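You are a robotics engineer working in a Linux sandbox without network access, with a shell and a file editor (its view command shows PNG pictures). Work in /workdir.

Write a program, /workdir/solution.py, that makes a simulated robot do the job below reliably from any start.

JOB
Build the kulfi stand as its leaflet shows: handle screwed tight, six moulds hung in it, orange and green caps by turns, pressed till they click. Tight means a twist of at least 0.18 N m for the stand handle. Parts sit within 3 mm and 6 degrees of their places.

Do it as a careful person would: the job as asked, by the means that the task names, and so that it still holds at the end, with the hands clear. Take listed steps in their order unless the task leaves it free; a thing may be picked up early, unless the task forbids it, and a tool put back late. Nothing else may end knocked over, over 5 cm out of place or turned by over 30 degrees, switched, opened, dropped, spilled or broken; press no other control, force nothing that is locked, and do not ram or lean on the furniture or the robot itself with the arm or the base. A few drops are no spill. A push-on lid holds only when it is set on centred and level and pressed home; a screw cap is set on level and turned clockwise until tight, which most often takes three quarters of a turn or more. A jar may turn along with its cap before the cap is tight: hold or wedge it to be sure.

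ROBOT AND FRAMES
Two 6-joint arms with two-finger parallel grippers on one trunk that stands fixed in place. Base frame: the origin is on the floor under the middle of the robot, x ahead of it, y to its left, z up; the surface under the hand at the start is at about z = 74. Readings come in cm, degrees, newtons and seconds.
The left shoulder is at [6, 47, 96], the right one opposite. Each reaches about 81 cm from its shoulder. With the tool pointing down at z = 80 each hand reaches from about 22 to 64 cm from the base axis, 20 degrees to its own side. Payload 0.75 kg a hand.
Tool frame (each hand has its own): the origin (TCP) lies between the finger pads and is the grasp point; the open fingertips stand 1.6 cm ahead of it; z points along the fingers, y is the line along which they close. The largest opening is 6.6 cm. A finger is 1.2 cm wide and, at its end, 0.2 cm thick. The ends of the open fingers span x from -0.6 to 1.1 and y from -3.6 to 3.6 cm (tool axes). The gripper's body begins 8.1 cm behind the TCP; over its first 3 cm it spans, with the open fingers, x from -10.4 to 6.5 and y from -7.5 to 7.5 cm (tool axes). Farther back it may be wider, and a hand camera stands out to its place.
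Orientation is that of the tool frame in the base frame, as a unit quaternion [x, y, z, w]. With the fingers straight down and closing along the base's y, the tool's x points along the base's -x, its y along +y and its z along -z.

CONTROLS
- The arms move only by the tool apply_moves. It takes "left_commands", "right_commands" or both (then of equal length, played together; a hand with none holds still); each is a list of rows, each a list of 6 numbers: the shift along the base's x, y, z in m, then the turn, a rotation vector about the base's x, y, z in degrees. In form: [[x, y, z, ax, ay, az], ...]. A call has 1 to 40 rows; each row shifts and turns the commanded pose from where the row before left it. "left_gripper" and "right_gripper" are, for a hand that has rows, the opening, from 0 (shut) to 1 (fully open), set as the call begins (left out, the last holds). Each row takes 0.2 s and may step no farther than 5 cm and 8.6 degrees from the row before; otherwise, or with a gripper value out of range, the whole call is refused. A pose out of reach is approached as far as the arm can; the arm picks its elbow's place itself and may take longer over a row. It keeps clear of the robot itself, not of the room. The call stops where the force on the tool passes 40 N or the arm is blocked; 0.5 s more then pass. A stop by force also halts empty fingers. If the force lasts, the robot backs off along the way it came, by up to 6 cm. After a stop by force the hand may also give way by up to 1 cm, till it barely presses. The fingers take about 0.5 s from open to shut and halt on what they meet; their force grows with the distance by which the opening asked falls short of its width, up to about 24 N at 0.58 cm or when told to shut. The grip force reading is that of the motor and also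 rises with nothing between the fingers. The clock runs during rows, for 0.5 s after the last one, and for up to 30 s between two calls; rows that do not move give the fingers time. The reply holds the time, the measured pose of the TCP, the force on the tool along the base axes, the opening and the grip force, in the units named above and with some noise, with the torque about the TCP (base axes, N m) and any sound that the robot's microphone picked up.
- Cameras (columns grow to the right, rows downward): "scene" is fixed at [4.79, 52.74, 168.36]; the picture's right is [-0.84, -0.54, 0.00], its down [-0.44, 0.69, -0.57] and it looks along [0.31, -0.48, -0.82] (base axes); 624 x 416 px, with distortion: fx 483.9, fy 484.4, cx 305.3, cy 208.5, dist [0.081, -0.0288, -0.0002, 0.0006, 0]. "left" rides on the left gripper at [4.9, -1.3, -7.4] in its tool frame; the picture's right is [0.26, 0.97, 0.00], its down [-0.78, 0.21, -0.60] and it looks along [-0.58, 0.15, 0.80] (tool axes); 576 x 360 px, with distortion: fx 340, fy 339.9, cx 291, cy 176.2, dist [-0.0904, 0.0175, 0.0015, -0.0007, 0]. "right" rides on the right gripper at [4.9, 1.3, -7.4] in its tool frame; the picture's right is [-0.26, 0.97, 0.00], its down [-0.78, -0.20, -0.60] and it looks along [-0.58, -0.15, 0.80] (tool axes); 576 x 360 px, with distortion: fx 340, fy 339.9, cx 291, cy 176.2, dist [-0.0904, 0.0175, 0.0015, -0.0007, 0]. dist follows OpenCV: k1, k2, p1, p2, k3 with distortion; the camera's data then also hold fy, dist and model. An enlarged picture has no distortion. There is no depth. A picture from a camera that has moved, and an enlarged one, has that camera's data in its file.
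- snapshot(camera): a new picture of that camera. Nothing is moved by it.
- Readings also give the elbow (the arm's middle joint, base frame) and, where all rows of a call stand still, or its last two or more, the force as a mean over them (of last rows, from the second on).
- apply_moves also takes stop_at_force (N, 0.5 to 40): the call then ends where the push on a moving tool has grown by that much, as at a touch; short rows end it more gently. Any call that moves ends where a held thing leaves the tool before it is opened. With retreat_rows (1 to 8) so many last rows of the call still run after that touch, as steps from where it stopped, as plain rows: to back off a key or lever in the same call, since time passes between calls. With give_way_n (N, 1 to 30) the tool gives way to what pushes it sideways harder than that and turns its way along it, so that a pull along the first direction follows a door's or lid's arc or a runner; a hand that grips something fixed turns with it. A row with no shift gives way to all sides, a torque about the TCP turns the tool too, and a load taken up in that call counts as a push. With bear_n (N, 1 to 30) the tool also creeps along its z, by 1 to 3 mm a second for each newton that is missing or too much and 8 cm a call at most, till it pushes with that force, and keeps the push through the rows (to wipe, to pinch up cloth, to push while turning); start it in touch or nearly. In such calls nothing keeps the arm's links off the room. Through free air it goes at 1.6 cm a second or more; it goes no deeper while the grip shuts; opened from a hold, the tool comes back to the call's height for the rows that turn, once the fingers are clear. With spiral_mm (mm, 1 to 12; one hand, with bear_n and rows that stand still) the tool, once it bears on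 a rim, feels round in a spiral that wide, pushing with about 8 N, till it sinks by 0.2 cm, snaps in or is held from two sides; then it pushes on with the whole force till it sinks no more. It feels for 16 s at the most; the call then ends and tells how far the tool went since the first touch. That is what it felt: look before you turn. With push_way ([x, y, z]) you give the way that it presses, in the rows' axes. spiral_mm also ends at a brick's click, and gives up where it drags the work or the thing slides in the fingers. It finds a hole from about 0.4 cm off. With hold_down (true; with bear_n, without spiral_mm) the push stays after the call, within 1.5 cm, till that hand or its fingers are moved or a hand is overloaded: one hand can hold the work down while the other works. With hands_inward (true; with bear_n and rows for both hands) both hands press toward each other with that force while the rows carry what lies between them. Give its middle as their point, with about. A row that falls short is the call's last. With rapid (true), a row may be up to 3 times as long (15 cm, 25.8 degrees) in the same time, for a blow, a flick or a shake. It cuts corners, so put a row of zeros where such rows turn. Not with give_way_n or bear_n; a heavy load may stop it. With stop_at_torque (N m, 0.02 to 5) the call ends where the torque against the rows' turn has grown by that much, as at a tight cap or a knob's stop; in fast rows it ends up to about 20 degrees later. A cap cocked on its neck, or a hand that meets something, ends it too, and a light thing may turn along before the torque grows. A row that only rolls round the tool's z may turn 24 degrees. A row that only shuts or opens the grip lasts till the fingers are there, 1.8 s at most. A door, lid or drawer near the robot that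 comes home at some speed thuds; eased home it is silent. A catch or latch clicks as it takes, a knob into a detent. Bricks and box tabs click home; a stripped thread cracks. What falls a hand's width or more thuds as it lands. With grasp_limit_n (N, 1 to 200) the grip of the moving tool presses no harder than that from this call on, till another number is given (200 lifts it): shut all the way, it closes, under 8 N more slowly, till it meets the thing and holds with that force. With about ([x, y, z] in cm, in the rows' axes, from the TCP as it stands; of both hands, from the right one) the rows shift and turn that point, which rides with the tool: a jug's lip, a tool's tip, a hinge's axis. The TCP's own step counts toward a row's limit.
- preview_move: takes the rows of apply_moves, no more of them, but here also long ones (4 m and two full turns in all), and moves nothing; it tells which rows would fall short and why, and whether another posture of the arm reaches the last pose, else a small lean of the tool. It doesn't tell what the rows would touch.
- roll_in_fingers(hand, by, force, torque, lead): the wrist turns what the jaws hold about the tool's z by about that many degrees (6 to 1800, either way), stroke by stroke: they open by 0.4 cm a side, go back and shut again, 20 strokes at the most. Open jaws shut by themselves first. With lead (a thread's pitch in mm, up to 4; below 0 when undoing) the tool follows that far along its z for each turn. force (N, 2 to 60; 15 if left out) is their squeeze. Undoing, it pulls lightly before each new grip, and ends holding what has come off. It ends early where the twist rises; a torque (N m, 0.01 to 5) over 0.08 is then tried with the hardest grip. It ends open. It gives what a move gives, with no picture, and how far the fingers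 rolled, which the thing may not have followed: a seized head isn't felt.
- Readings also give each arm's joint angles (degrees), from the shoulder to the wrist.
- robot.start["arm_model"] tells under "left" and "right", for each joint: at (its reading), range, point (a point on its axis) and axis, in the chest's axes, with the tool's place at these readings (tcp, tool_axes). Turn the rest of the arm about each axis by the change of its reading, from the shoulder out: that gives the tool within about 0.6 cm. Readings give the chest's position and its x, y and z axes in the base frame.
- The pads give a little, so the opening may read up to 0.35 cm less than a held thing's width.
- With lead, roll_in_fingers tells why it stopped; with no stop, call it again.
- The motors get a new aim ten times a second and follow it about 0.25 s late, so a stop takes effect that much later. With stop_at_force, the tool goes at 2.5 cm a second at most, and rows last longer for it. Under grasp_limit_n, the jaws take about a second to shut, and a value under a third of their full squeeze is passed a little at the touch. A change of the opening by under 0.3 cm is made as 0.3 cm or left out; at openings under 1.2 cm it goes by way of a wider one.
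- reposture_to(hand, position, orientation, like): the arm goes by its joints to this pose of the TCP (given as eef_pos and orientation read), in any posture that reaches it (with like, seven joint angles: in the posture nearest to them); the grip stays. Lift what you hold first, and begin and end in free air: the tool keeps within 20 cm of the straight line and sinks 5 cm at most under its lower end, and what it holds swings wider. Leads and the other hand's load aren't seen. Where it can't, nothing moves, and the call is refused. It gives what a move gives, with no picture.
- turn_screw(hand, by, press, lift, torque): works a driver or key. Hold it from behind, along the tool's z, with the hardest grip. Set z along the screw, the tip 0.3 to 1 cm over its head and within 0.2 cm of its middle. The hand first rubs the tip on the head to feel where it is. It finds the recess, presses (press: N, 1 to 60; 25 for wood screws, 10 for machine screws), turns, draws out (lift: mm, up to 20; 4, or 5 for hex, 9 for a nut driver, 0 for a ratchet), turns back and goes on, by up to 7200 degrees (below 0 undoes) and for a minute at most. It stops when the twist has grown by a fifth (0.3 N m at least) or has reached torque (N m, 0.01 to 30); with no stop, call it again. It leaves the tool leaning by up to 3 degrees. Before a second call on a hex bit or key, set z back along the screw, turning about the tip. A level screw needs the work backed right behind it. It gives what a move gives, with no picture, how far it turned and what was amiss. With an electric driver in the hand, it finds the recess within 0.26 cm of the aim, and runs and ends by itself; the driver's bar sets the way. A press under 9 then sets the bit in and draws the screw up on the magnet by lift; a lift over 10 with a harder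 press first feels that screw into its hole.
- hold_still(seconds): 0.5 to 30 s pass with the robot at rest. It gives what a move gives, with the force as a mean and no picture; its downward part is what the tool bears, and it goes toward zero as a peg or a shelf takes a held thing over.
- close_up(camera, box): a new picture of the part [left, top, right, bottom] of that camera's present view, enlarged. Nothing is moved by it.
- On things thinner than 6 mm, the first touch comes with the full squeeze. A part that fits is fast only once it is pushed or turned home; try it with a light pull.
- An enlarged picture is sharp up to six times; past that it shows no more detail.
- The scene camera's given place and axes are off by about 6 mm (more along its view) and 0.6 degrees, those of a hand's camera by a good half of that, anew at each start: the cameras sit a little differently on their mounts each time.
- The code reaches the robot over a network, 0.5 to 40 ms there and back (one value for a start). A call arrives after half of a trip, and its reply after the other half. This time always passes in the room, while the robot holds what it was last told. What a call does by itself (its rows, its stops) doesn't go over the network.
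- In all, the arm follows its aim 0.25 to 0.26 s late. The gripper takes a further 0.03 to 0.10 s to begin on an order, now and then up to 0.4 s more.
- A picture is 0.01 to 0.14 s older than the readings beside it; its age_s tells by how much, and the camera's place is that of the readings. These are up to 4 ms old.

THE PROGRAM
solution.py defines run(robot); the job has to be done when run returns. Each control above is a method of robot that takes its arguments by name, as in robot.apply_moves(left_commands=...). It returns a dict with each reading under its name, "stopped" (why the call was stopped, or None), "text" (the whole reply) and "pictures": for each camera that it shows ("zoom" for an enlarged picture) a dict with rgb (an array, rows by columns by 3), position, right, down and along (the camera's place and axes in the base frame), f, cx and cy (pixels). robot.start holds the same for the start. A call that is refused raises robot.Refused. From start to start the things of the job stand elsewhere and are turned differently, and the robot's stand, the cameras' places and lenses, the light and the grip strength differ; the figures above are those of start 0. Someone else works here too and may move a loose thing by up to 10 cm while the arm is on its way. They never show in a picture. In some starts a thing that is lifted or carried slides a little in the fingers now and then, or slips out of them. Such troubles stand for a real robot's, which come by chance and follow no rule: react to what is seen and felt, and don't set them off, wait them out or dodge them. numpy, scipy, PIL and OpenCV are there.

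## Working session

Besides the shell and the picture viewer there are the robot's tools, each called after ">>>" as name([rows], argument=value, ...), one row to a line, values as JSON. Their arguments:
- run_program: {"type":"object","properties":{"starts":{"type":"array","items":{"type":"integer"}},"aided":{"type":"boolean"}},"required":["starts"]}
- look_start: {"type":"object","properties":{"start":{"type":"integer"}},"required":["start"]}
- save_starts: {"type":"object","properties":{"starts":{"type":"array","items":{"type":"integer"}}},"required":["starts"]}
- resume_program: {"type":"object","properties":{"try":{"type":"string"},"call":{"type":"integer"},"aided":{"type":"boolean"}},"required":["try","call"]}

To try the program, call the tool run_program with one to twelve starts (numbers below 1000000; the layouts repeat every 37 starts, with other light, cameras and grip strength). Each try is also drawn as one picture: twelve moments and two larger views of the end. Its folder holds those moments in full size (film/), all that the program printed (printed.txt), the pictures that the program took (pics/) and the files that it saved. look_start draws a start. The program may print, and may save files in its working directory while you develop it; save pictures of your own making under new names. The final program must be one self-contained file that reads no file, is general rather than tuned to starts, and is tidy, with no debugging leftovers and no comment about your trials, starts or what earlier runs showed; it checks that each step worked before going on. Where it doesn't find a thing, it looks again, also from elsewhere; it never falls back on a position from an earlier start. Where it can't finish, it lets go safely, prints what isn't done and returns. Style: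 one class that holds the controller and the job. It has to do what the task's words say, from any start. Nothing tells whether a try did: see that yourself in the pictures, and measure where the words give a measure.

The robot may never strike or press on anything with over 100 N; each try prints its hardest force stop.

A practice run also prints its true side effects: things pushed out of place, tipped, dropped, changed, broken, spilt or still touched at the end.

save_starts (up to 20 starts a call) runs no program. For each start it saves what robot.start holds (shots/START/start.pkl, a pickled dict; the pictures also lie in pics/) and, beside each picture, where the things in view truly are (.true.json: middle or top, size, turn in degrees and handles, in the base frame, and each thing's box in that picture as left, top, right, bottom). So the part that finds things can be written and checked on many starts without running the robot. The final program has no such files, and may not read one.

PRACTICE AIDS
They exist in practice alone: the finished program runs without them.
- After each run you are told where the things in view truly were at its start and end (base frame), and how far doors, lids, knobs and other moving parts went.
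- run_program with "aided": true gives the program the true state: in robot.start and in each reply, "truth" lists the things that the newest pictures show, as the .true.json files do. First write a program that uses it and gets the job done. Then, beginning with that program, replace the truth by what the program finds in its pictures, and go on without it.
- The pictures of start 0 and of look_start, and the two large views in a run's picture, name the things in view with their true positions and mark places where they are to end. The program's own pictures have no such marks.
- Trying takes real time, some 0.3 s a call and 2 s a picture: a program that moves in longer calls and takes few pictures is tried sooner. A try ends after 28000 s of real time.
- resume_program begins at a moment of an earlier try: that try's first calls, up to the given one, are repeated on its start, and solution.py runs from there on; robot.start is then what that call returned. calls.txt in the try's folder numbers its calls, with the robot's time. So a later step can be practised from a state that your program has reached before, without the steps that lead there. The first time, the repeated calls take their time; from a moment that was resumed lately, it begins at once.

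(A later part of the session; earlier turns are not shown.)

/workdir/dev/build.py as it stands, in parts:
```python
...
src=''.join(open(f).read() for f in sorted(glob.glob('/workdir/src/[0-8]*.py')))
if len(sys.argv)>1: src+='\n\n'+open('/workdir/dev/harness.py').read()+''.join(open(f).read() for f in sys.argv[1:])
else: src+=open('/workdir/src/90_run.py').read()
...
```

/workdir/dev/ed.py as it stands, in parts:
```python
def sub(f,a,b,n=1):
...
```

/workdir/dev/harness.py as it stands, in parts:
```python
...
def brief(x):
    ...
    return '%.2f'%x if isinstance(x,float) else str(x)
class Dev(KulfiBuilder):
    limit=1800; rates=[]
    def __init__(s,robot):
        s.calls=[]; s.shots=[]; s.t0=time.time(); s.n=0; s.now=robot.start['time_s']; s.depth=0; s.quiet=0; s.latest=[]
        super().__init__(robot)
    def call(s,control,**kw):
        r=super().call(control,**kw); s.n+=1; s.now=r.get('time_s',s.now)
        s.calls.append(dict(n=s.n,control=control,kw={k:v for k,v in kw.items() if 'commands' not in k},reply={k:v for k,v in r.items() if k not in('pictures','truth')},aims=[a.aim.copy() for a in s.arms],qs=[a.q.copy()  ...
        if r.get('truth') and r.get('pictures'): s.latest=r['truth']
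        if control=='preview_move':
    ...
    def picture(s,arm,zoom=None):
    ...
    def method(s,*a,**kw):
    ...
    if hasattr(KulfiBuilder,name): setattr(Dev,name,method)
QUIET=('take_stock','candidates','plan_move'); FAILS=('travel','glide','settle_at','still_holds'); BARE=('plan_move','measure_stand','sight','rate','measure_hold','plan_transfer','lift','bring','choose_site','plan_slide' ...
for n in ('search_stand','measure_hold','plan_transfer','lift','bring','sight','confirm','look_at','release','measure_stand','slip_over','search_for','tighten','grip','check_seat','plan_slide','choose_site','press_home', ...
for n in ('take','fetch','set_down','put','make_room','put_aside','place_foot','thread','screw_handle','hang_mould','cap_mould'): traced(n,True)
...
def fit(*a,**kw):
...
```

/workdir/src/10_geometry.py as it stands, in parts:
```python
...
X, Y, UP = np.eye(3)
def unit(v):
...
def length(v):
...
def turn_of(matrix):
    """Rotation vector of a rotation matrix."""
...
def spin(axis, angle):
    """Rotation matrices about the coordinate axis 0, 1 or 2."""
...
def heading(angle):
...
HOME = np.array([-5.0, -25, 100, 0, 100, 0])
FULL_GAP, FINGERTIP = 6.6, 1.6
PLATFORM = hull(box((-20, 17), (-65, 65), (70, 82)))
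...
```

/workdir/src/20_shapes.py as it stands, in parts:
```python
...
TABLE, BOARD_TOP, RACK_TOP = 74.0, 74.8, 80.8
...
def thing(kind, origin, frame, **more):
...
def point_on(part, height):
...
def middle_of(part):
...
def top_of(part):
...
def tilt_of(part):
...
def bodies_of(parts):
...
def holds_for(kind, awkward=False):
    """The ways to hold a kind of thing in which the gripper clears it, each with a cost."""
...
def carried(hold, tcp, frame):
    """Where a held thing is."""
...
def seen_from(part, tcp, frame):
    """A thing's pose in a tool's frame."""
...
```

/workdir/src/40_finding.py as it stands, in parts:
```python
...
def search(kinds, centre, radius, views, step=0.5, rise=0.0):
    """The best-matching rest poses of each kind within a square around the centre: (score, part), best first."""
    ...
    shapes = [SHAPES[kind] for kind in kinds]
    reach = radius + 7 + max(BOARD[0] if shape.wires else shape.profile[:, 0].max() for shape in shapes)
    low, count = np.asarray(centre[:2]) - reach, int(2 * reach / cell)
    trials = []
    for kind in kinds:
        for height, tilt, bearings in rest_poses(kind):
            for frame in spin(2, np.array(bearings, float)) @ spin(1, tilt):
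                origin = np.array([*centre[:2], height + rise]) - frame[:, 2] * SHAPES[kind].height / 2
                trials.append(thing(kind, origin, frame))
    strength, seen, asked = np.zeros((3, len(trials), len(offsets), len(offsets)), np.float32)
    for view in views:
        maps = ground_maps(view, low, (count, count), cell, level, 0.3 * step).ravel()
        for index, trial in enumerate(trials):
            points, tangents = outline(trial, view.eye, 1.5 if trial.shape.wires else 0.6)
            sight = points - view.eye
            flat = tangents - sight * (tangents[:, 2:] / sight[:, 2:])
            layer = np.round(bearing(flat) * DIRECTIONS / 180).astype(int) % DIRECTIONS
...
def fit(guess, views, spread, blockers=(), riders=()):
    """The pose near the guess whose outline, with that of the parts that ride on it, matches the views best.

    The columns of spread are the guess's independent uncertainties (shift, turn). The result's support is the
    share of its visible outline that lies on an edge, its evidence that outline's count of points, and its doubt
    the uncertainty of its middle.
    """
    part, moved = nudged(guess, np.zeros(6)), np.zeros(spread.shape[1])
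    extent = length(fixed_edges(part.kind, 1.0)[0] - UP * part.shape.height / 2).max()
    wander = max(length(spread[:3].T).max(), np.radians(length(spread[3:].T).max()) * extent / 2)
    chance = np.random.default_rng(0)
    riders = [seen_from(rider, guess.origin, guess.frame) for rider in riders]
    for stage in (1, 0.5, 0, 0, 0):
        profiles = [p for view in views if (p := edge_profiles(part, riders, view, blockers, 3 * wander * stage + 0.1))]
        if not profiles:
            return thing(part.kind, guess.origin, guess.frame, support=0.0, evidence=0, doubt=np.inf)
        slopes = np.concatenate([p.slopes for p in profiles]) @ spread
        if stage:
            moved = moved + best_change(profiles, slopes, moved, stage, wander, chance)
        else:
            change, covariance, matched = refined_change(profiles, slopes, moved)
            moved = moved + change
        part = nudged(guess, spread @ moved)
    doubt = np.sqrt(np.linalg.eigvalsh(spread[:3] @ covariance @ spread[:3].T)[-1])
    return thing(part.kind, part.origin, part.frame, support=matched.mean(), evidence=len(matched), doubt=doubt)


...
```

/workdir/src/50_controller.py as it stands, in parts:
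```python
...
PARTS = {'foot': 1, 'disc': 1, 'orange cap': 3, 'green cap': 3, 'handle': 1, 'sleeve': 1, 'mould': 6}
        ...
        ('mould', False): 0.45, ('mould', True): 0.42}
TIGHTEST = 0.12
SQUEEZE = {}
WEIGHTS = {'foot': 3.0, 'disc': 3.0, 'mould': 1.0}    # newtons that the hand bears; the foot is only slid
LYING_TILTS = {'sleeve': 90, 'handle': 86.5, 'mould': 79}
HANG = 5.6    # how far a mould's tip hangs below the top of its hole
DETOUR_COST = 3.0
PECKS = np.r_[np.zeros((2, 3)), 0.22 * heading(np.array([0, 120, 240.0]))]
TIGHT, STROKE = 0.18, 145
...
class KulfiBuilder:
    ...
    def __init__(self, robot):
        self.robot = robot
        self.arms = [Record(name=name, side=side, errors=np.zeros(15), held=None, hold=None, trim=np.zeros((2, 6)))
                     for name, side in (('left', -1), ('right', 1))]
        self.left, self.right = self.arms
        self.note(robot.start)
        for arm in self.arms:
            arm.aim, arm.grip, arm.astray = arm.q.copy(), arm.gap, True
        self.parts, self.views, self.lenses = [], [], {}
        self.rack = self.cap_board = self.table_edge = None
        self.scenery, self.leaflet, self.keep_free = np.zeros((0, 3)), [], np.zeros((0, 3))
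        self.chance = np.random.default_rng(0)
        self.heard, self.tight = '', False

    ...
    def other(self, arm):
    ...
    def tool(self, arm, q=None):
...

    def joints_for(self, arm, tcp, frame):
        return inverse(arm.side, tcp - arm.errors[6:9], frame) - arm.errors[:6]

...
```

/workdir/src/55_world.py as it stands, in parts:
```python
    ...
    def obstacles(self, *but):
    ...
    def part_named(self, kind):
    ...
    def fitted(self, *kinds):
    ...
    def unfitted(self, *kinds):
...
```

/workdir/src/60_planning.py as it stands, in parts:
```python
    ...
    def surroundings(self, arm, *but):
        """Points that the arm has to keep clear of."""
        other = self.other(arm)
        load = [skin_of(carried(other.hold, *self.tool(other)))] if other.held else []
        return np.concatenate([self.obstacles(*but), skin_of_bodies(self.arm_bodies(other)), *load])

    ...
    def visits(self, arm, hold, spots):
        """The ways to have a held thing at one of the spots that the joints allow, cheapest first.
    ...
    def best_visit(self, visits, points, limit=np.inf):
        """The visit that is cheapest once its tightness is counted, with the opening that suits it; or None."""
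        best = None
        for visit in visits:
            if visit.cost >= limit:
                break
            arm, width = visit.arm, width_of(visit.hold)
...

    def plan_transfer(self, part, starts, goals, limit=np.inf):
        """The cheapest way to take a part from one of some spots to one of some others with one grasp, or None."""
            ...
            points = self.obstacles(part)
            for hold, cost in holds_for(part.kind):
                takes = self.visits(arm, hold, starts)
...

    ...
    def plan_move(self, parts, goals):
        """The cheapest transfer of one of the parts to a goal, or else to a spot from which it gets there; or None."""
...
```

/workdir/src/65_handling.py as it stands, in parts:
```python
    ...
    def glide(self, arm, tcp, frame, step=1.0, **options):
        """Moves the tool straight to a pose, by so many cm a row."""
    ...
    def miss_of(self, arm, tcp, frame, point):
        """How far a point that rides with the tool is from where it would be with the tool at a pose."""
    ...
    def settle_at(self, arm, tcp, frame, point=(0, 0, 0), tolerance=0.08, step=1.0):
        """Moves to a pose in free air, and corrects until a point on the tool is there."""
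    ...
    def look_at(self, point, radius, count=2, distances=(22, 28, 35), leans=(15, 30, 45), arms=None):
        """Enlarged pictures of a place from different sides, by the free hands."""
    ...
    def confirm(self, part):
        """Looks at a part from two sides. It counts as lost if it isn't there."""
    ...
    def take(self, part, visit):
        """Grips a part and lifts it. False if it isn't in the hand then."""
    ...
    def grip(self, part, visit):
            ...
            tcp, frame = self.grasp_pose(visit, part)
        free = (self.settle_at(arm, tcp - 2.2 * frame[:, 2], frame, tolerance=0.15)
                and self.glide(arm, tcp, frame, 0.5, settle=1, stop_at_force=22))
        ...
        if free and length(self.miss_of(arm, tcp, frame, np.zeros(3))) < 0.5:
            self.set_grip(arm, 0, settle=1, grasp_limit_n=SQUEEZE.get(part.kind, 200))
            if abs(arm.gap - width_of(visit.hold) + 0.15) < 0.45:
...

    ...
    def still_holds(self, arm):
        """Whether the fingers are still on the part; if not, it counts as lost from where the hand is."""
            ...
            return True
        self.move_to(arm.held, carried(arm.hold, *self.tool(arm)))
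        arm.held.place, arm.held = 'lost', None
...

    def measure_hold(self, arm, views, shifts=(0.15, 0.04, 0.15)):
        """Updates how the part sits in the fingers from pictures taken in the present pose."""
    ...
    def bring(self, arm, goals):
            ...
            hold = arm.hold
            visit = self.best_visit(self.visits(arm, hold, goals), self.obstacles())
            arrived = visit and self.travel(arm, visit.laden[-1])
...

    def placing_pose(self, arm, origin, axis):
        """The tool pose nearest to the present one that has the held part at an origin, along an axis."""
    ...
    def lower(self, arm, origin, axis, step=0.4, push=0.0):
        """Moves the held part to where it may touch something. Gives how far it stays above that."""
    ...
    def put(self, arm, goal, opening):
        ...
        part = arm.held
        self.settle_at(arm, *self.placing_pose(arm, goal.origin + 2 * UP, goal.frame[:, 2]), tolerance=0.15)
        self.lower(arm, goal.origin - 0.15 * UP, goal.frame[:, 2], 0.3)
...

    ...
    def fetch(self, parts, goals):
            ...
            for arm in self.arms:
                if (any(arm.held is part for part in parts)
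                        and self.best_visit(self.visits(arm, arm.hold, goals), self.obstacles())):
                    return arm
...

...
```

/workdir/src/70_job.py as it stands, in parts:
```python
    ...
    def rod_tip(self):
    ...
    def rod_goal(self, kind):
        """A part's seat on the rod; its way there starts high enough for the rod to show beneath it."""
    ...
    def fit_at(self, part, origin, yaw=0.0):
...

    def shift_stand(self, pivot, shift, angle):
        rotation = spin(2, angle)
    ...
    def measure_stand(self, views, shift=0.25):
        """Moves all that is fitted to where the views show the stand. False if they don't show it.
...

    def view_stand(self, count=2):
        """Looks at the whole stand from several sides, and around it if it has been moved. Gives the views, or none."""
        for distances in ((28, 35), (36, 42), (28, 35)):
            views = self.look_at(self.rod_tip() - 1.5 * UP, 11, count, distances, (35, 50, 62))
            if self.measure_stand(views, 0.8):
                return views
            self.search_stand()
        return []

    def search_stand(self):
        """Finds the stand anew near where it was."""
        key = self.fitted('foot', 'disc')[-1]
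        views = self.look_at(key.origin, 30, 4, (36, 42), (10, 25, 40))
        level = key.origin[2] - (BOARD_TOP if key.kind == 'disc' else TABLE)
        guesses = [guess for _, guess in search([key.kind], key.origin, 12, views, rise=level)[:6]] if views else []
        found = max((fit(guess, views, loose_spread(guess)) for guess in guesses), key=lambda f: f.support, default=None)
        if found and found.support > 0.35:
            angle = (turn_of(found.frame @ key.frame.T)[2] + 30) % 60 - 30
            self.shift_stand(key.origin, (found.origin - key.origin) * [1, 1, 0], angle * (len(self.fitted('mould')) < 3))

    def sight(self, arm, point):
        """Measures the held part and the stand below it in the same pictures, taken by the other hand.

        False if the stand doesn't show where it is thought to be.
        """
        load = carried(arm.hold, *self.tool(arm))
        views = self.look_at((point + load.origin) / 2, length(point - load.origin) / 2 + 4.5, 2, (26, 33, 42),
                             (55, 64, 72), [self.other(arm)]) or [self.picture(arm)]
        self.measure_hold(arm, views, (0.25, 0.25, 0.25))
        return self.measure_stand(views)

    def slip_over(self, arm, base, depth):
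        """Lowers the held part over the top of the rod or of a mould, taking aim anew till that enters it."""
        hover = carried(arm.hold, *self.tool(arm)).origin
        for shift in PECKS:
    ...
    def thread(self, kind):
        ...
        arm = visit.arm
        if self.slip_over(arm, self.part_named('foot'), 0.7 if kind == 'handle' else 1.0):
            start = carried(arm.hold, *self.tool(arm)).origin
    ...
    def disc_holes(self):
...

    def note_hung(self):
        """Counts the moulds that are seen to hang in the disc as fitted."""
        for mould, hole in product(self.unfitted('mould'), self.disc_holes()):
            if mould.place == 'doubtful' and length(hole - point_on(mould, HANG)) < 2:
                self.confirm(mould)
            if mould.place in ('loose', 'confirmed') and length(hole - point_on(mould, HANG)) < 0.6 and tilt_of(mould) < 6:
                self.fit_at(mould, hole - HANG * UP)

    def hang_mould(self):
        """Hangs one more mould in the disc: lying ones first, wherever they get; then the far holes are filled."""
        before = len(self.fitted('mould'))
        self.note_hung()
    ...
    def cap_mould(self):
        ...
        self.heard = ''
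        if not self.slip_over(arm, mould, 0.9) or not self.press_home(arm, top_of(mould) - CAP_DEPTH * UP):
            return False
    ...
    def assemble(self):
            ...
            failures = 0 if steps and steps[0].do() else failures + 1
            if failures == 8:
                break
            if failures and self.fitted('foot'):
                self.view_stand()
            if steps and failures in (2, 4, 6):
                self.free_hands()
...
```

```bash
cd /workdir && cat > /tmp/e2.py <<'EOF'
import sys; sys.path.insert(0,'/workdir/dev')
from ed import *
sub('src/40_finding.py',"    riders = [seen_from(rider, guess.origin, guess.frame) for rider in riders]\n","")
sub('src/40_finding.py',"""    \"\"\"The pose near the guess whose outline, with that of the parts that ride on it, matches the views best.
""","""    \"\"\"The pose near the guess whose outline, with that of the riders given in its frame, matches the views best.
""")
method('src/70_job.py','measure_stand','''    def measure_stand(self, views, shift=0.25, yaws=(0,), places=()):
        """Moves all that is fitted to where the views show the stand, near where it was or at one of the places.

        False if they don't show it.
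        """
        foot, *riders = self.fitted(*PARTS)
        blockers = self.blockers(foot, *riders) + bodies_of(self.load(arm) for arm in self.arms if arm.held)
        riders = [seen_from(part, foot.origin, foot.frame) for part in riders]
        spread = np.diag([shift, shift, 0.25, 0.3, 0.3, 9 * shift])
        fits = [(fit(thing('foot', place, spin(2, yaw) @ foot.frame), views, spread, blockers, riders), abs(yaw))
                for place, yaw in product([foot.origin, *places], yaws if self.fitted('disc') else (0,))]
        found = max(fits, key=lambda pair: pair[0].support - 0.0003 * pair[1])[0]
        if found.support < 0.36 or found.evidence < 80:
            return False
        self.shift_stand(top_of(found) - top_of(foot), turn_of(found.frame @ foot.frame.T)[2])
        return True
''')
method('src/70_job.py','shift_stand','''    def shift_stand(self, shift, angle=0.0):
        pivot, rotation = self.rod_tip(), spin(2, angle)
        for part in self.fitted(*PARTS):
            part.origin, part.frame = pivot + shift + rotation @ (part.origin - pivot), rotation @ part.frame
''')
method('src/70_job.py','view_stand','''    def view_stand(self, count=2):
        """Looks at the whole stand from several sides, and around it if it has been moved. Gives the views, or none."""
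        for distances in ((28, 35), (36, 42), (28, 35)):
            views = self.look_at(self.rod_tip() - 2 * UP, 11, count, distances, (35, 50, 62))
            if self.measure_stand(views, 0.8, (0, 20, -20)):
                return views
            self.search_stand()
        return []
''')
method('src/70_job.py','search_stand','''    def search_stand(self):
        """Finds the stand anew near where it was."""
        foot, key = self.part_named('foot'), self.fitted('foot', 'disc')[-1]
        views = self.look_at(key.origin, 30, 4, (36, 42), (10, 25, 40))
        level = key.origin[2] - (BOARD_TOP if key.kind == 'disc' else TABLE)
        guesses = search([key.kind], key.origin, 12, views, rise=level)[:3] if views else []
        places = [np.r_[guess.origin[:2], foot.origin[2]] for _, guess in guesses]
        self.measure_stand(views, 0.6, range(-180, 180, 20), places)
''')
method('src/70_job.py','sight','''    def sight(self, arm, point):
        """Measures where the stand is below the held part, in pictures of both that the other hand takes.

        False if the stand doesn't show where it is thought to be.
        """
        load = self.load(arm)
        views = self.look_at((point + load.origin) / 2, length(point - load.origin) / 2 + 4.5, 2, (26, 33, 42),
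                             (55, 64, 72), [self.other(arm)]) or [self.picture(arm)]
        disagreement = middle_of(load) - middle_of(self.measure_hold(arm, views, (0.25, 0.25, 0.25)))
        seen = self.measure_stand(views)
        self.shift_stand(disagreement * seen)
        arm.hold.origin += disagreement @ self.tool(arm)[1]
        return seen
''')
method('src/70_job.py','slip_over','''    def slip_over(self, arm, base):
        """Lowers the held part over the top of the rod or of a mould, taking aim anew till that enters it."""
        hover = self.load(arm).origin
        for shifts in PECKS:
            if not self.sight(arm, top_of(base)):
                break
            for tip in top_of(base) + shifts:
                self.settle_at(arm, *self.placing_pose(arm, tip + 0.4 * UP, UP), arm.hold.origin, 0.12)
                above = self.lower(arm, tip - UP, UP, 0.3)
                if not self.still_holds(arm):
                    return False
                if above < 0.7:
                    return True
                self.glide(arm, *self.placing_pose(arm, tip + 3 * UP, UP), settle=1)
                self.measure_hold(arm, [self.picture(arm)])
            self.glide(arm, *self.placing_pose(arm, hover, UP), settle=1)
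        return False
''')
sub('src/70_job.py',"self.slip_over(arm, self.part_named('foot'), 0.7 if kind == 'handle' else 1.0)","self.slip_over(arm, self.part_named('foot'))")
sub('src/70_job.py',"self.slip_over(arm, mould, 0.9)","self.slip_over(arm, mould)")
sub('src/50_controller.py',"PECKS = np.r_[np.zeros((2, 3)), 0.22 * heading(np.array([0, 120, 240.0]))]","PECKS = [np.zeros((2, 3)), *(np.r_[np.zeros((1, 3)), 0.2 * heading(np.arange(a, 360.0, 120))] for a in (0, 60))]")
method('src/70_job.py','note_hung','''    def note_hung(self):
        """Counts the moulds that are seen to hang in the disc as fitted."""
        for mould, hole in product(self.unfitted('mould'), self.disc_holes()):
            def hangs():
                return length((hole - point_on(mould, HANG)) * [1, 1, 0.7]) < 0.7 and tilt_of(mould) < 7

            if length(hole - point_on(mould, HANG)) < 2 and (mould.place == 'doubtful' or not hangs()):
                self.confirm(mould)
            if mould.place in ('loose', 'confirmed') and hangs():
                self.fit_at(mould, hole - HANG * UP)
''')
sub('src/70_job.py',"if length(hole - point_on(mould, HANG)) < 2 and (mould.place == 'doubtful' or not hangs()):","near = mould.place != 'hand' and length(hole - point_on(mould, HANG)) < 2\n            if near and (mould.place == 'doubtful' or not hangs()):")
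sub('src/70_job.py',"""            if failures == 8:
                break
""","""            self.awkward = failures > 2
            if failures == 9:
                break
""")
sub('src/70_job.py',"if steps and failures in (2, 4, 6):","if steps and failures in (2, 5, 7):")
sub('src/50_controller.py',"self.heard, self.tight = '', False","self.heard, self.tight, self.awkward = '', False, False")
sub('src/50_controller.py',"TIGHTEST = 0.12\nSQUEEZE = {}\n","LEAST_ROOM = {False: 0.12, True: -0.05}    # for the hand at a grasp, usually and in an awkward corner\n")
sub('src/65_handling.py',", grasp_limit_n=SQUEEZE.get(part.kind, 200))",")")
sub('src/10_geometry.py',"FULL_GAP, FINGERTIP = 6.6, 1.6","FULL_GAP = 6.6")
s=open('/workdir/src/60_planning.py').read().replace('TIGHTEST','least').replace('        best = None\n        for visit in visits:','        best, least = None, LEAST_ROOM[self.awkward]\n        for visit in visits:').replace("in holds_for(part.kind):","in holds_for(part.kind, self.awkward):"); open('/workdir/src/60_planning.py','w').write(s)
sub('src/60_planning.py',"    def plan_transfer(",'''    def plan_placing(self, arm, goals):
        """The best way to put the held part at one of the goals, or a little above it if the fingers need that."""
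        for rise in (0, 0.3, 0.6):
            spots = [Record(**{**vars(goal), 'origin': goal.origin + rise * UP}) for goal in goals]
            visit = self.best_visit(self.visits(arm, arm.hold, spots), self.obstacles())
            if visit:
                return visit
        return None

    def plan_transfer(''')
sub('src/65_handling.py',"visit = self.best_visit(self.visits(arm, hold, goals), self.obstacles())","visit = self.plan_placing(arm, goals)")
sub('src/65_handling.py',"""                if (any(arm.held is part for part in parts)
                        and self.best_visit(self.visits(arm, arm.hold, goals), self.obstacles())):""","""                if any(arm.held is part for part in parts) and self.plan_placing(arm, goals):""")
method('src/65_handling.py','settle_at','''    def settle_at(self, arm, tcp, frame, point=(0, 0, 0), tolerance=0.15):
        """Moves to a pose in free air, and corrects until a point on the tool is there."""
        for attempt in range(6):
            if not self.glide(arm, tcp, frame, settle=1):
                return False
            miss = self.miss_of(arm, tcp, frame, point)
            if (length(miss * [1, 1, 0.25]) < tolerance * (1 + 0.15 * attempt)
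                    or (length(miss) > 0.6 and unit(miss) @ arm.force > 12)):
                break
        return length(miss) < 0.7
''')
sub('src/65_handling.py',", frame, tolerance=0.15)",", frame)")
sub('src/65_handling.py',"goal.frame[:, 2]), tolerance=0.15)","goal.frame[:, 2]))")
sub('src/50_controller.py',"    def joints_for(",'''    def load(self, arm):
        """Where the part is that a hand holds."""
        return carried(arm.hold, *self.tool(arm))

    def joints_for(''')
import re
for f in ('60_planning','65_handling','70_job'):
    p='/workdir/src/%s.py'%f; s=open(p).read().replace('carried(arm.hold, *self.tool(arm))','self.load(arm)').replace('carried(other.hold, *self.tool(other))','self.load(other)'); open(p,'w').write(s)
sub('dev/harness.py',"class Dev(KulfiBuilder):\n    limit=1800;","class Dev(KulfiBuilder):\n    awkward=False; limit=2000;")
EOF
python3 /tmp/e2.py; python3 dev/build.py; python3 dev/lint.py; python3 dev/build.py dev/full.py; cat > dev/t21.py <<'EOF'
from ck import *
d=load('/workdir/runs/025_start0/ck_492_handle.pkl'); h=d.part_named('handle'); d.awkward=True
t=time.time(); p=d.plan_move([h],[d.rod_goal('handle')]); print(brief(p),p.direct,p.take.hold.origin,time.time()-t)
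EOF
python3 dev/t21.py
```

```text
undefined set()
undefined self set()
unused {'__init__'}
long [366, 709, 1011, 1122, 1142, 1234, 1302, 1622, 1714, 1921, 2022] lines 2095
plan(8.20 visit(left lean-80 tilt16 az-169 c4.38 o3.2) -> visit(left lean-80 tilt80 az45 c0.86 o3.2)) True [3.89 0.   1.74] 24.96749210357666
```

>>> run_program(starts=[0,2,3,4,5,6], aided=true)

```text
start 0: the program ran to its end; ended at 1283 s after 1011 calls; force stops 0; side effects: none; picture: runs/028_start0/film.png
truly, at the start (base frame, cm): kulfi stand foot middle [49.8, -4.5, 79.1], turned -173.0 degrees; black sleeve middle [33.0, 33.8, 77.7], turned -40.0 degrees; holed disc middle [55.4, -29.9, 75.8], turned -90.0 degrees; kulfi mould middle [41.2, 29.0, 79.5], turned 92.0 degrees; kulfi mould middle [48.2, 41.4, 75.7], turned 170.0 degrees; kulfi mould middle [62.8, 34.2, 78.3], turned -121.0 degrees; kulfi mould middle [41.5, 21.0, 79.5], turned 92.0 degrees; kulfi mould middle [49.5, 21.3, 79.5], turned 92.0 degrees; kulfi mould middle [66.2, 22.9, 75.7], turned 38.0 degrees; stand handle middle [34.9, 18.9, 76.1], turned -88.0 degrees; orange cap middle [34.8, -22.0, 75.6], turned 90.0 degrees; green cap middle [34.7, -37.6, 75.6], turned 90.0 degrees; orange cap middle [34.7, -29.8, 75.6], turned 90.0 degrees; green cap middle [42.0, -22.1, 75.6], turned 90.0 degrees; orange cap middle [41.9, -29.9, 75.6], turned 90.0 degrees; green cap middle [41.9, -37.7, 75.6], turned 90.0 degrees
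truly, at the end (base frame, cm): kulfi stand foot middle [33.4, 1.1, 79.1], turned 172.0 degrees; holed disc middle [33.4, 1.1, 82.0], turned -47.0 degrees; kulfi mould middle [39.5, 2.6, 80.1], turned 134.0 degrees; kulfi mould middle [35.2, 7.0, 80.1], turned -110.0 degrees; kulfi mould middle [29.1, 5.5, 80.1], turned -130.0 degrees; kulfi mould middle [31.7, -4.8, 80.1], turned -176.0 degrees; kulfi mould middle [27.4, -0.4, 80.1], turned 110.0 degrees; kulfi mould middle [37.7, -3.3, 80.1], turned 147.0 degrees; stand handle middle [33.4, 1.1, 87.2], turned 62.0 degrees; orange cap middle [27.4, -0.4, 84.0], turned -167.0 degrees; green cap middle [39.5, 2.6, 84.0], turned -58.0 degrees; orange cap middle [35.2, 7.0, 84.0], turned -116.0 degrees; green cap middle [29.1, 5.5, 84.0], turned -15.0 degrees; orange cap middle [37.7, -3.3, 84.0], turned 15.0 degrees; green cap middle [31.7, -4.8, 84.0], turned -171.0 degrees; tiffin lid middle [38.0, 44.8, 75.4], turned 90.0 degrees

start 2: the program ran to its end; ended at 1455 s after 1240 calls; force stops 0; side effects: none; picture: runs/028_start2/film.png
truly, at the start (base frame, cm): kulfi stand foot middle [54.9, 2.1, 79.1], turned -130.0 degrees; black sleeve middle [36.7, 30.0, 77.7], turned 78.0 degrees; holed disc middle [61.9, -31.6, 75.8], turned -6.0 degrees; kulfi mould middle [49.9, 34.2, 79.5], turned 88.0 degrees; kulfi mould middle [57.9, 33.9, 79.5], turned 88.0 degrees; kulfi mould middle [65.7, 40.4, 79.1], turned -53.0 degrees; kulfi mould middle [49.3, 13.5, 75.7], turned -4.0 degrees; kulfi mould middle [62.0, 17.8, 79.1], turned -16.0 degrees; kulfi mould middle [65.6, 25.7, 79.5], turned 88.0 degrees; stand handle middle [43.3, 23.5, 76.1], turned 147.0 degrees; orange cap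 middle [34.4, -17.4, 75.6], turned -62.0 degrees; green cap middle [36.4, -32.9, 75.6], turned 89.0 degrees; orange cap middle [34.7, -25.3, 75.6], turned -171.0 degrees; green cap middle [43.1, -12.8, 75.6], turned 2.0 degrees; orange cap middle [43.7, -25.2, 75.6], turned 89.0 degrees; green cap middle [43.9, -34.9, 75.6], turned 165.0 degrees
truly, at the end (base frame, cm): kulfi stand foot middle [38.6, 4.9, 79.1], turned -140.0 degrees; holed disc middle [38.7, 4.9, 82.0], turned 20.0 degrees; kulfi mould middle [37.6, -1.3, 80.1], turned 52.0 degrees; kulfi mould middle [39.7, 11.1, 80.1], turned 49.0 degrees; kulfi mould middle [43.5, 1.0, 80.1], turned -32.0 degrees; kulfi mould middle [32.8, 2.7, 80.1], turned 119.0 degrees; kulfi mould middle [44.4, 7.0, 80.1], turned -121.0 degrees; kulfi mould middle [33.9, 8.9, 80.1], turned 74.0 degrees; stand handle middle [38.6, 4.9, 87.2], turned 158.0 degrees; orange cap middle [39.7, 11.1, 84.0], turned -132.0 degrees; green cap middle [37.6, -1.3, 84.0], turned -168.0 degrees; orange cap middle [32.8, 2.7, 84.0], turned -48.0 degrees; green cap middle [33.9, 8.9, 84.0], turned -49.0 degrees; orange cap middle [43.5, 1.0, 84.0], turned -51.0 degrees; green cap middle [44.4, 7.0, 84.0], turned 150.0 degrees

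start 3: the program ran to its end; ended at 1087 s after 943 calls; force stops 0; side effects: none; picture: runs/028_start3/film.png
truly, at the start (base frame, cm): kulfi stand foot middle [56.6, 2.8, 79.1], turned -98.0 degrees; black sleeve middle [49.8, 40.8, 77.7], turned 128.0 degrees; holed disc middle [63.0, -25.0, 75.8], turned -90.0 degrees; kulfi mould middle [51.4, 33.5, 79.5], turned 91.0 degrees; kulfi mould middle [59.4, 33.7, 79.5], turned 91.0 degrees; kulfi mould middle [67.4, 33.9, 79.5], turned 91.0 degrees; kulfi mould middle [51.6, 25.5, 79.5], turned 91.0 degrees; kulfi mould middle [55.0, 15.6, 78.3], turned 11.0 degrees; kulfi mould middle [71.4, 18.0, 79.1], turned 34.0 degrees; stand handle middle [42.4, 29.3, 76.1], turned -138.0 degrees; orange cap middle [37.4, -12.1, 75.2], turned 0.0 degrees; green cap middle [40.2, -33.5, 75.6], turned 149.0 degrees; orange cap middle [37.9, -25.5, 75.5], turned -138.0 degrees; green cap middle [50.1, -11.2, 75.3], turned -166.0 degrees; orange cap middle [49.5, -25.0, 75.6], turned 90.0 degrees; green cap middle [49.5, -32.8, 75.6], turned 90.0 degrees
truly, at the end (base frame, cm): kulfi stand foot middle [43.3, 7.7, 79.1], turned -104.0 degrees; holed disc middle [43.3, 7.6, 82.0], turned -89.0 degrees; kulfi mould middle [43.3, 1.4, 80.1], turned 54.0 degrees; kulfi mould middle [38.1, 4.5, 80.1], turned 87.0 degrees; kulfi mould middle [48.6, 10.9, 80.1], turned 14.0 degrees; kulfi mould middle [37.9, 10.6, 80.1], turned 68.0 degrees; kulfi mould middle [48.8, 4.6, 80.1], turned 1.0 degrees; kulfi mould middle [43.3, 13.8, 80.1], turned -54.0 degrees; stand handle middle [43.3, 7.7, 87.2], turned 57.0 degrees; orange cap middle [43.3, 13.8, 84.0], turned -37.0 degrees; green cap middle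 [43.3, 1.4, 84.0], turned 52.0 degrees; orange cap middle [48.8, 4.6, 84.0], turned 110.0 degrees; green cap middle [37.9, 10.6, 84.0], turned 148.0 degrees; orange cap middle [38.1, 4.5, 84.0], turned 128.0 degrees; green cap middle [48.6, 10.9, 84.0], turned 42.0 degrees; red tiffin tin middle [42.9, 60.2, 76.3], turned -90.0 degrees

start 4: the program ran to its end; ended at 1279 s after 949 calls; force stops 0; side effects: none; picture: runs/028_start4/film.png
truly, at the start (base frame, cm): kulfi stand foot middle [52.2, -2.6, 79.1], turned -70.0 degrees; black sleeve middle [40.5, 35.2, 77.7], turned 177.0 degrees; holed disc middle [58.7, -35.4, 75.8], turned -80.0 degrees; kulfi mould middle [50.5, 35.5, 79.1], turned 104.0 degrees; kulfi mould middle [54.6, 29.5, 79.5], turned 91.0 degrees; kulfi mould middle [71.3, 33.8, 75.7], turned -93.0 degrees; kulfi mould middle [46.8, 21.3, 79.5], turned 91.0 degrees; kulfi mould middle [54.8, 21.5, 79.5], turned 91.0 degrees; kulfi mould middle [60.8, 14.8, 79.1], turned -31.0 degrees; stand handle middle [36.9, 27.1, 76.1], turned 94.0 degrees; orange cap middle [35.0, -18.9, 75.6], turned -141.0 degrees; green cap middle [32.9, -39.1, 75.6], turned -161.0 degrees; orange cap middle [34.8, -29.2, 75.6], turned 180.0 degrees; green cap middle [43.8, -22.0, 75.6], turned 89.0 degrees; orange cap middle [43.7, -29.8, 75.6], turned 89.0 degrees; green cap middle [40.1, -39.6, 75.6], turned 89.0 degrees
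truly, at the end (base frame, cm): kulfi stand foot middle [37.9, 3.3, 79.1], turned -81.0 degrees; holed disc middle [37.9, 3.3, 82.0], turned -29.0 degrees; kulfi mould middle [50.5, 35.5, 79.1], turned 104.0 degrees; kulfi mould middle [54.6, 29.5, 79.5], turned 91.0 degrees; kulfi mould middle [71.3, 33.8, 75.7], turned -93.0 degrees; kulfi mould middle [46.8, 21.3, 79.5], turned 91.0 degrees; kulfi mould middle [54.8, 21.5, 79.5], turned 91.0 degrees; kulfi mould middle [60.8, 14.8, 79.1], turned -31.0 degrees; stand handle middle [37.9, 3.3, 87.2], turned 72.0 degrees; orange cap middle [35.0, -18.9, 75.6], turned -141.0 degrees; green cap middle [32.9, -39.1, 75.6], turned -161.0 degrees; orange cap middle [34.8, -29.2, 75.6], turned 180.0 degrees; green cap middle [43.9, -22.0, 75.6], turned 89.0 degrees; orange cap middle [43.7, -29.8, 75.6], turned 89.0 degrees; green cap middle [40.1, -39.6, 75.6], turned 89.0 degrees; cap board middle [49.7, -29.9, 74.4], turned -91.0 degrees

start 5: the program ran to its end; ended at 1199 s after 1022 calls; force stops 0; side effects: none; picture: runs/028_start5/film.png
truly, at the start (base frame, cm): kulfi stand foot middle [51.8, -2.2, 79.1], turned 54.0 degrees; black sleeve middle [38.6, 21.4, 77.7], turned 95.0 degrees; holed disc middle [60.3, -27.0, 75.8], turned 166.0 degrees; kulfi mould middle [44.7, 29.1, 79.5], turned 91.0 degrees; kulfi mould middle [52.7, 29.1, 79.5], turned 91.0 degrees; kulfi mould middle [59.2, 43.3, 75.8], turned 57.0 degrees; kulfi mould middle [45.9, 12.8, 79.1], turned 112.0 degrees; kulfi mould middle [52.8, 21.2, 79.5], turned 91.0 degrees; kulfi mould middle [60.8, 21.2, 79.5], turned 91.0 degrees; stand handle middle [33.3, 17.2, 75.9], turned -180.0 degrees; orange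 cap middle [34.2, -20.9, 75.6], turned -114.0 degrees; green cap middle [35.7, -40.3, 75.6], turned -18.0 degrees; orange cap middle [32.1, -30.3, 75.3], turned -81.0 degrees; green cap middle [44.5, -22.2, 75.6], turned 90.0 degrees; orange cap middle [44.5, -30.0, 75.6], turned 90.0 degrees; green cap middle [44.5, -37.8, 75.6], turned 90.0 degrees
truly, at the end (base frame, cm): kulfi stand foot middle [37.8, -3.2, 79.1], turned 6.0 degrees; holed disc middle [37.8, -3.2, 82.0], turned 46.0 degrees; kulfi mould middle [43.9, -4.7, 80.1], turned 119.0 degrees; kulfi mould middle [31.9, -1.7, 80.1], turned 53.0 degrees; kulfi mould middle [33.5, -7.6, 80.1], turned -68.0 degrees; kulfi mould middle [39.5, -9.2, 80.1], turned 177.0 degrees; kulfi mould middle [36.2, 2.6, 80.1], turned 28.0 degrees; kulfi mould middle [42.2, 1.1, 80.1], turned -46.0 degrees; stand handle middle [37.8, -3.2, 87.2], turned 108.0 degrees; orange cap middle [42.2, 1.1, 84.0], turned -70.0 degrees; green cap middle [33.5, -7.6, 84.0], turned 42.0 degrees; orange cap middle [39.5, -9.2, 84.0], turned -168.0 degrees; green cap middle [36.2, 2.6, 84.0], turned -25.0 degrees; orange cap middle [31.9, -1.7, 84.0], turned 76.0 degrees; green cap middle [43.9, -4.7, 84.0], turned -73.0 degrees; red tiffin tin middle [37.9, 55.2, 76.3], turned -90.0 degrees

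start 6: the program ran to its end; ended at 1425 s after 1184 calls; force stops 0; side effects: none; picture: runs/028_start6/film.png
truly, at the start (base frame, cm): kulfi stand foot middle [53.9, -7.5, 79.1], turned -174.0 degrees; black sleeve middle [46.1, 38.3, 77.7], turned 111.0 degrees; holed disc middle [53.0, -30.0, 75.8], turned -90.0 degrees; kulfi mould middle [42.0, 30.0, 79.5], turned 90.0 degrees; kulfi mould middle [50.0, 30.0, 79.5], turned 90.0 degrees; kulfi mould middle [58.0, 30.0, 79.5], turned 90.0 degrees; kulfi mould middle [37.3, 12.1, 78.3], turned 165.0 degrees; kulfi mould middle [53.9, 9.8, 76.0], turned 2.0 degrees; kulfi mould middle [58.0, 22.0, 79.5], turned 90.0 degrees; stand handle middle [31.9, 24.1, 76.1], turned -161.0 degrees; orange cap middle [29.6, -17.8, 75.4], turned 169.0 degrees; green cap middle [32.4, -42.3, 75.6], turned -105.0 degrees; orange cap middle [28.0, -30.7, 75.5], turned 19.0 degrees; green cap middle [39.4, -19.1, 75.6], turned 136.0 degrees; orange cap middle [39.5, -30.0, 75.6], turned 90.0 degrees; green cap middle [39.5, -37.8, 75.6], turned 90.0 degrees
truly, at the end (base frame, cm): kulfi stand foot middle [33.4, -1.2, 79.1], turned -173.0 degrees; holed disc middle [33.4, -1.2, 82.0], turned -48.0 degrees; kulfi mould middle [31.4, -7.1, 80.1], turned -66.0 degrees; kulfi mould middle [27.3, -2.6, 80.1], turned 79.0 degrees; kulfi mould middle [29.4, 3.4, 80.1], turned 55.0 degrees; kulfi mould middle [37.6, -5.8, 80.1], turned -108.0 degrees; kulfi mould middle [35.4, 4.7, 80.1], turned -43.0 degrees; kulfi mould middle [39.5, 0.0, 80.1], turned -55.0 degrees; stand handle middle [33.4, -1.2, 87.2], turned 54.0 degrees; orange cap middle [29.8, -16.5, 75.4], turned -178.0 degrees; green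 cap middle [47.9, -23.5, 77.2], turned -152.0 degrees; orange cap middle [27.4, -29.9, 75.3], turned 34.0 degrees; green cap middle [39.9, -17.9, 75.6], turned 136.0 degrees; orange cap middle [35.6, 5.0, 84.6], turned 103.0 degrees; green cap middle [29.4, 3.4, 84.0], turned 28.0 degrees; cap board middle [46.0, -28.5, 74.4], turned -92.0 degrees
```

```bash
cd /workdir && sort -k2 -n -r tmp/mem.txt | head -2; ./a 028 0 2 3 4 5 6
```

```text
bash: line 341: setsid: command not found
== 0
[239 287s] check_seat = False
[239 287s] thread = False
[251 301s] plan_move = None
[251 301s] thread = False
[257 325s] plan_move = None
[263 348s] > make_room [handle[35.44 19.2 76.29] t86.3]
[263 348s] > put_aside mould[42.12 21.28 79.8] t2.0 *
[293 378s] put_aside = True
[293 378s] make_room = None
[437 567s] tighten left = 0.38
[454 590s] grip = False
[524 703s] grip = False
[1011 1283s] VERDICT s1 d1 h1 m6 c6 ogogog
[1011 1283s] real 1660 s, cpu 233 s
== 2
[98 91s] stock mould:doubtful
[228 297s] > put_aside mould[49.44 12.91 75.7] t78.3 *
[264 336s] put_aside = True
[470 587s] PREVIEW left hand would fall short: row 4 (row 4: the arm would meet the other arm; short by 0.4 cm
[470 587s] glide left [35.81 3.35 90.74] * 0.60 = False
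[471 587s] PREVIEW left hand would fall short: row 2, 3, 4, 5, 6 (row 2: the arm would meet the other arm; sho
[471 587s] glide left [30.5 1.99 90.25] * 1.50 = False
[536 658s] STOPPED apply_moves stopped in row 3 (left hand): the torque grew by the amount asked; the commande
[544 662s] tighten left = 0.54
[633 755s] bring = None
[633 755s] hang_mould = False
[660 790s] grip = False
[1131 1323s] press_home = False
[1131 1323s] cap_mould = False
== 3
[98 91s] stock orange cap:doubtful
[345 409s] STOPPED apply_moves stopped in row 3 (left hand): the torque grew by the amount asked; the commande
[361 417s] tighten left = 0.40
[680 761s] plan_move = None
[680 761s] cap_mould = False
[688 785s] plan_move = None
[688 785s] cap_mould = False
[694 804s] > make_room [orange cap[49.18 -24.9 75.82] t1.0, orange cap[37.57 -25.43 75.73] t14.5 ..4]
[694 804s] > put_aside green cap[49.23 -32.69 75.76] t1.8 *
[727 837s] put_aside = True
[727 837s] make_room = None
[943 1087s] VERDICT s1 d1 h1 m6 c6 ogogog
[943 1087s] real 1441 s, cpu 139 s
== 4
[98 94s] stock mould:doubtful
[644 851s] STOPPED apply_moves stopped in row 15 (left hand): the torque grew by the amount asked; the command
[652 854s] tighten left = 0.38
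 if s.lost>1: raise RuntimeError('lost for good: '+p.kind)
RuntimeError: lost for good: mould
[949 1279s] real 1350 s, cpu 175 s
== 5
[413 454s] STOPPED apply_moves stopped in row 5 (right hand): the torque grew by the amount asked; the command
[417 456s] tighten right = 0.39
[448 517s] STOPPED apply_moves stopped in row 12 (left hand): the held thing left the tool; the commanded pose
[448 517s] travel left [38.73 58.3 47.35 25.41 52.43 32.64] = False
[449 518s] still_holds left = False
[449 518s] bring = None
[449 518s] set_down = False
[699 817s] grip = False
[1022 1198s] VERDICT s1 d1 h1 m6 c6 gogogo
[1022 1198s] real 1581 s, cpu 177 s
== 6
[356 397s] tighten right = 0.41
[434 506s] measure_stand = False
[735 838s] press_home = False
[735 838s] cap_mould = False
[745 850s] bring = None
[745 850s] cap_mould = False
[767 885s] > make_room [orange cap[29.37 -17.26 75.48] t11.6, orange cap[40.06 -38.07 76.41] t0.2 ..5]
[767 885s] > put_aside green cap[32.39 -41.86 75.9] t0.1 *
[782 896s] STOPPED apply_moves stopped in row 3 (right hand): the held thing left the tool; the commanded pose
[798 910s] put_aside = True
[798 910s] make_room = None
[862 976s] press_home = False
[869 986s] bring = None
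[876 998s] set_down = False
```

```bash
cd /workdir && ./q 028 6 690 905 "look_at\|CHECKP\| confirm\| sight\|lift = True\|take = True\| fetch\|release\|search_for\|stand fit\|> take\|measure_stand = T\|grip = T" | cut -c1-135 | head -90
```

```text
[692 801s] resync right
[693 801s] measure_hold = orange cap[34.86 5.22 88.37] t0.2 s0.91 d0.03 off[-0.44 0.52 0.27] tilt0
[693 801s] bring = visit(right lean-4 tilt4 az-135 c1.15 o5.9)
[699 814s] measure_hold = orange cap[34.81 5.14 87.94] t0.4 s0.83 d0.03 off[-0.49 0.44 -0.16] tilt0
[709 820s] lower [34.98 5.14 83.61] = 0.38 F [-5. -10.4 3.5]
[709 820s] slip_over = True
[711 821s] lower [35.11 5.33 83.21] 0.00 = 0.80 F [-0.3 -1.6 14.3]
[713 822s] lower [35.11 5.33 83.21] 2.50 = 0.81 F [-6.5 -12.4 10.6]
[715 824s] lower [35.11 5.33 83.21] 5.00 = 0.77 F [1.5 0.3 20.]
[717 825s] lower [35.11 5.33 83.21] 7.50 = 0.77 F [-0.5 -2. 19.5]
[719 826s] lower [35.11 5.33 83.21] 10.00 = 0.76 F [-7.9 -14.2 19.4]
[721 827s] lower [35.11 5.33 83.21] 12.50 = 0.18 F [3.3 4.5 22.7]
[723 828s] lower [35.11 5.33 83.21] 15.00 = 0.17 F [-3. -5.9 20.7]
[725 829s] lower [35.11 5.33 83.21] 17.50 = -1.77 F [-1.7 -4. 15.]
[727 831s] lower [35.11 5.33 83.21] 20.00 = -1.76 F [2.6 4.1 6.2]
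[729 833s] lower [35.11 5.33 83.21] 22.50 = -1.77 F [4.9 9.6 12.7]
[731 834s] lower [35.11 5.33 83.21] 25.00 = -1.77 F [6.6 14.4 13.7]
[733 836s] lower [35.11 5.33 83.21] 27.50 = -1.77 F [-0.2 -0.4 13.7]
[735 838s] lower [35.11 5.33 83.61] = 0.45 F [4.9 8.7 -1.]
[735 838s] press_home = False
[735 838s] cap_mould = False
[741 848s] > cap_mould
[742 848s] measure_hold = orange cap[35.27 5.75 84.9] t1.2 s0.17 d0.12 off[-0.23 0.75 -2.3] tilt8
[745 850s] measure_hold = orange cap[35.26 5.47 89.05] t32.7 s0.42 d0.04 off[0.16 1.17 -1.15] tilt7
[745 850s] bring = None
[745 850s] cap_mould = False
[751 862s] > set_down right [orange cap[47.51 -0.01 74.8] t0.0, orange cap[33.36 16.87 75.6] t0.0 ..15]
[752 862s] measure_hold = orange cap[35.25 5.49 89.03] t32.9 s0.39 d0.04 off[0.15 1.19 -1.17] tilt7
[757 878s] measure_hold = orange cap[40. -37.77 80.11] t0.5 s0.41 d0.04 off[-0.1 0.53 -1.39] tilt39
[757 878s] bring = visit(right lean27 tilt27 az179 c0.62 o6.4)
[757 878s] > put right orange cap[39.85 -38.08 76.2] t0.0 6.40
[761 882s] lower [39.85 -38.08 75.25] = 0.36 F [-7.2 -3.1 9.7]
[767 885s] rate orange cap[39.48 -37.65 76.03] t0.6 s0.99 r1.66 d0.03 n102 [-0.02 0.45 0.43]
[767 885s] put = True
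[767 885s] set_down = True
[767 885s] > make_room [orange cap[29.37 -17.26 75.48] t11.6, orange cap[40.06 -38.07 76.41] t0.2 ..5]
[767 885s] > put_aside green cap[32.39 -41.86 75.9] t0.1 *
[767 885s] plan_move = plan(0.24 visit(right lean-0 tilt0 az-169 c0.15 o6.4) -> visit(right lean-0 tilt0 az-150 c0.09 o6.4))
[770 888s] rate green cap[32.25 -41.43 76.] t4.9 s0.73 r1.22 d0.04 n96 [-0.15 0.37 0.5]
[773 889s] rate green cap[32.34 -41.38 75.9] t15.2 s0.72 r1.25 d0.03 n171 [-0.06 0.42 0.4]
[782 896s] STOPPED apply_moves stopped in row 3 (right hand): the held thing left the tool; the commanded pose is now the measured one
[784 898s] measure_hold = green cap[33.13 -40.8 76.01] t5.4 s0.24 d0.37 off[1.23 0.5 -1.59] tilt96
[787 902s] resync right
[788 902s] measure_hold = green cap[48.65 -23. 79.29] t1.3 s0.25 d0.13 off[0.75 1.1 -1.71] tilt99
[788 902s] bring = visit(right lean-10 tilt10 az-150 c0.17 o6.4)
[788 902s] > put right green cap[48.72 -23. 75.6] t0.0 6.40
[792 906s] lower [48.72 -23. 74.65] = 0.13 F [-0.9 0.8 7.6]
[798 910s] rate green cap[48.91 -23.96 75.37] t0.4 s0.14 r0.16 d0.33 n79 [1.01 -0.46 -1.83]
[798 910s] put = True
[798 910s] put_aside = True
[798 910s] make_room = None
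[798 910s] > cap_mould
[805 916s] rate orange cap[39.55 -37.29 76.02] t0.2 s0.88 r1.56 d0.03 n246 [-0.15 0.51 0.42]
[805 916s] plan_move = plan(1.39 visit(right lean-5 tilt5 az-166 c0.13 o6.4) -> visit(right lean-5 tilt5 az-135 c0.70 o5.9))
[809 922s] rate orange cap[39.6 -37.3 76.02] t1.0 s0.88 r1.48 d0.04 n99 [-0.1 0.5 0.42]
[812 923s] rate orange cap[39.62 -37.29 75.99] t0.9 s0.86 r1.52 d0.02 n221 [-0.08 0.51 0.39]
[820 930s] measure_hold = orange cap[39.81 -37.16 80.43] t0.3 s0.90 d0.03 off[0.01 0.54 0.33] tilt1
[823 938s] measure_hold = orange cap[34.73 5.02 88.] t0.2 s0.93 d0.03 off[-0.47 0.52 0.3] tilt0
[823 938s] bring = visit(right lean-6 tilt6 az-120 c0.35 o5.9)
[826 942s] resync left
[832 954s] measure_hold = orange cap[34.72 5. 87.56] t0.6 s0.88 d0.03 off[-0.48 0.5 -0.14] tilt0
[836 958s] lower [34.89 5.14 83.52] = 0.38 F [3.4 6.8 11.2]
[836 958s] slip_over = True
[838 959s] lower [35. 5.36 83.12] 0.00 = 0.78 F [-7.4 -11.2 2.2]
[840 960s] lower [35. 5.36 83.12] 2.50 = 0.77 F [-3. -5.3 8.6]
[842 961s] lower [35. 5.36 83.12] 5.00 = 0.75 F [0.1 1.2 19.4]
[844 962s] lower [35. 5.36 83.12] 7.50 = 0.76 F [-0.9 -1.4 17.1]
[846 963s] lower [35. 5.36 83.12] 10.00 = 0.75 F [0.5 2.5 22.6]
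[848 964s] lower [35. 5.36 83.12] 12.50 = 0.55 F [-0.4 1.2 23.3]
[850 965s] lower [35. 5.36 83.12] 15.00 = 0.24 F [1. 4. 21.8]
[852 967s] lower [35. 5.36 83.12] 17.50 = -1.79 F [4.6 8.8 18.7]
[854 968s] lower [35. 5.36 83.12] 20.00 = -1.76 F [4.7 10.4 9.6]
[856 970s] lower [35. 5.36 83.12] 22.50 = -1.77 F [7.2 14. 13.2]
[858 972s] lower [35. 5.36 83.12] 25.00 = -1.76 F [-0.5 -1.1 10.5]
[860 974s] lower [35. 5.36 83.12] 27.50 = -1.78 F [-0.6 0. 14.]
[862 976s] lower [35. 5.36 83.52] = -0.14 F [1.4 3.4 -2.9]
[862 976s] press_home = False
[862 976s] cap_mould = False
[868 986s] > cap_mould
[869 986s] measure_hold = orange cap[35.48 6.04 86.34] t6.8 s0.42 d0.08 off[-0.22 0.94 -0.66] tilt22
[869 986s] bring = None
[869 986s] cap_mould = False
[875 998s] > cap_mould
[875 998s] > set_down right [orange cap[47.51 -0.01 74.8] t0.0, orange cap[33.36 16.87 75.6] t0.0 ..15]
[876 998s] measure_hold = orange cap[35.49 6.04 86.38] t6.8 s0.42 d0.06 off[-0.21 0.94 -0.62] tilt22
[876 998s] bring = None
[876 998s] set_down = False
[876 998s] > set_down right [orange cap[47.51 -0.01 74.8] t0.0, orange cap[33.36 16.87 75.6] t0.0 ..15]
[877 998s] measure_hold = orange cap[35.49 6.05 86.38] t6.7 s0.42 d0.06 off[-0.21 0.95 -0.62] tilt22
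[877 998s] bring = None
```

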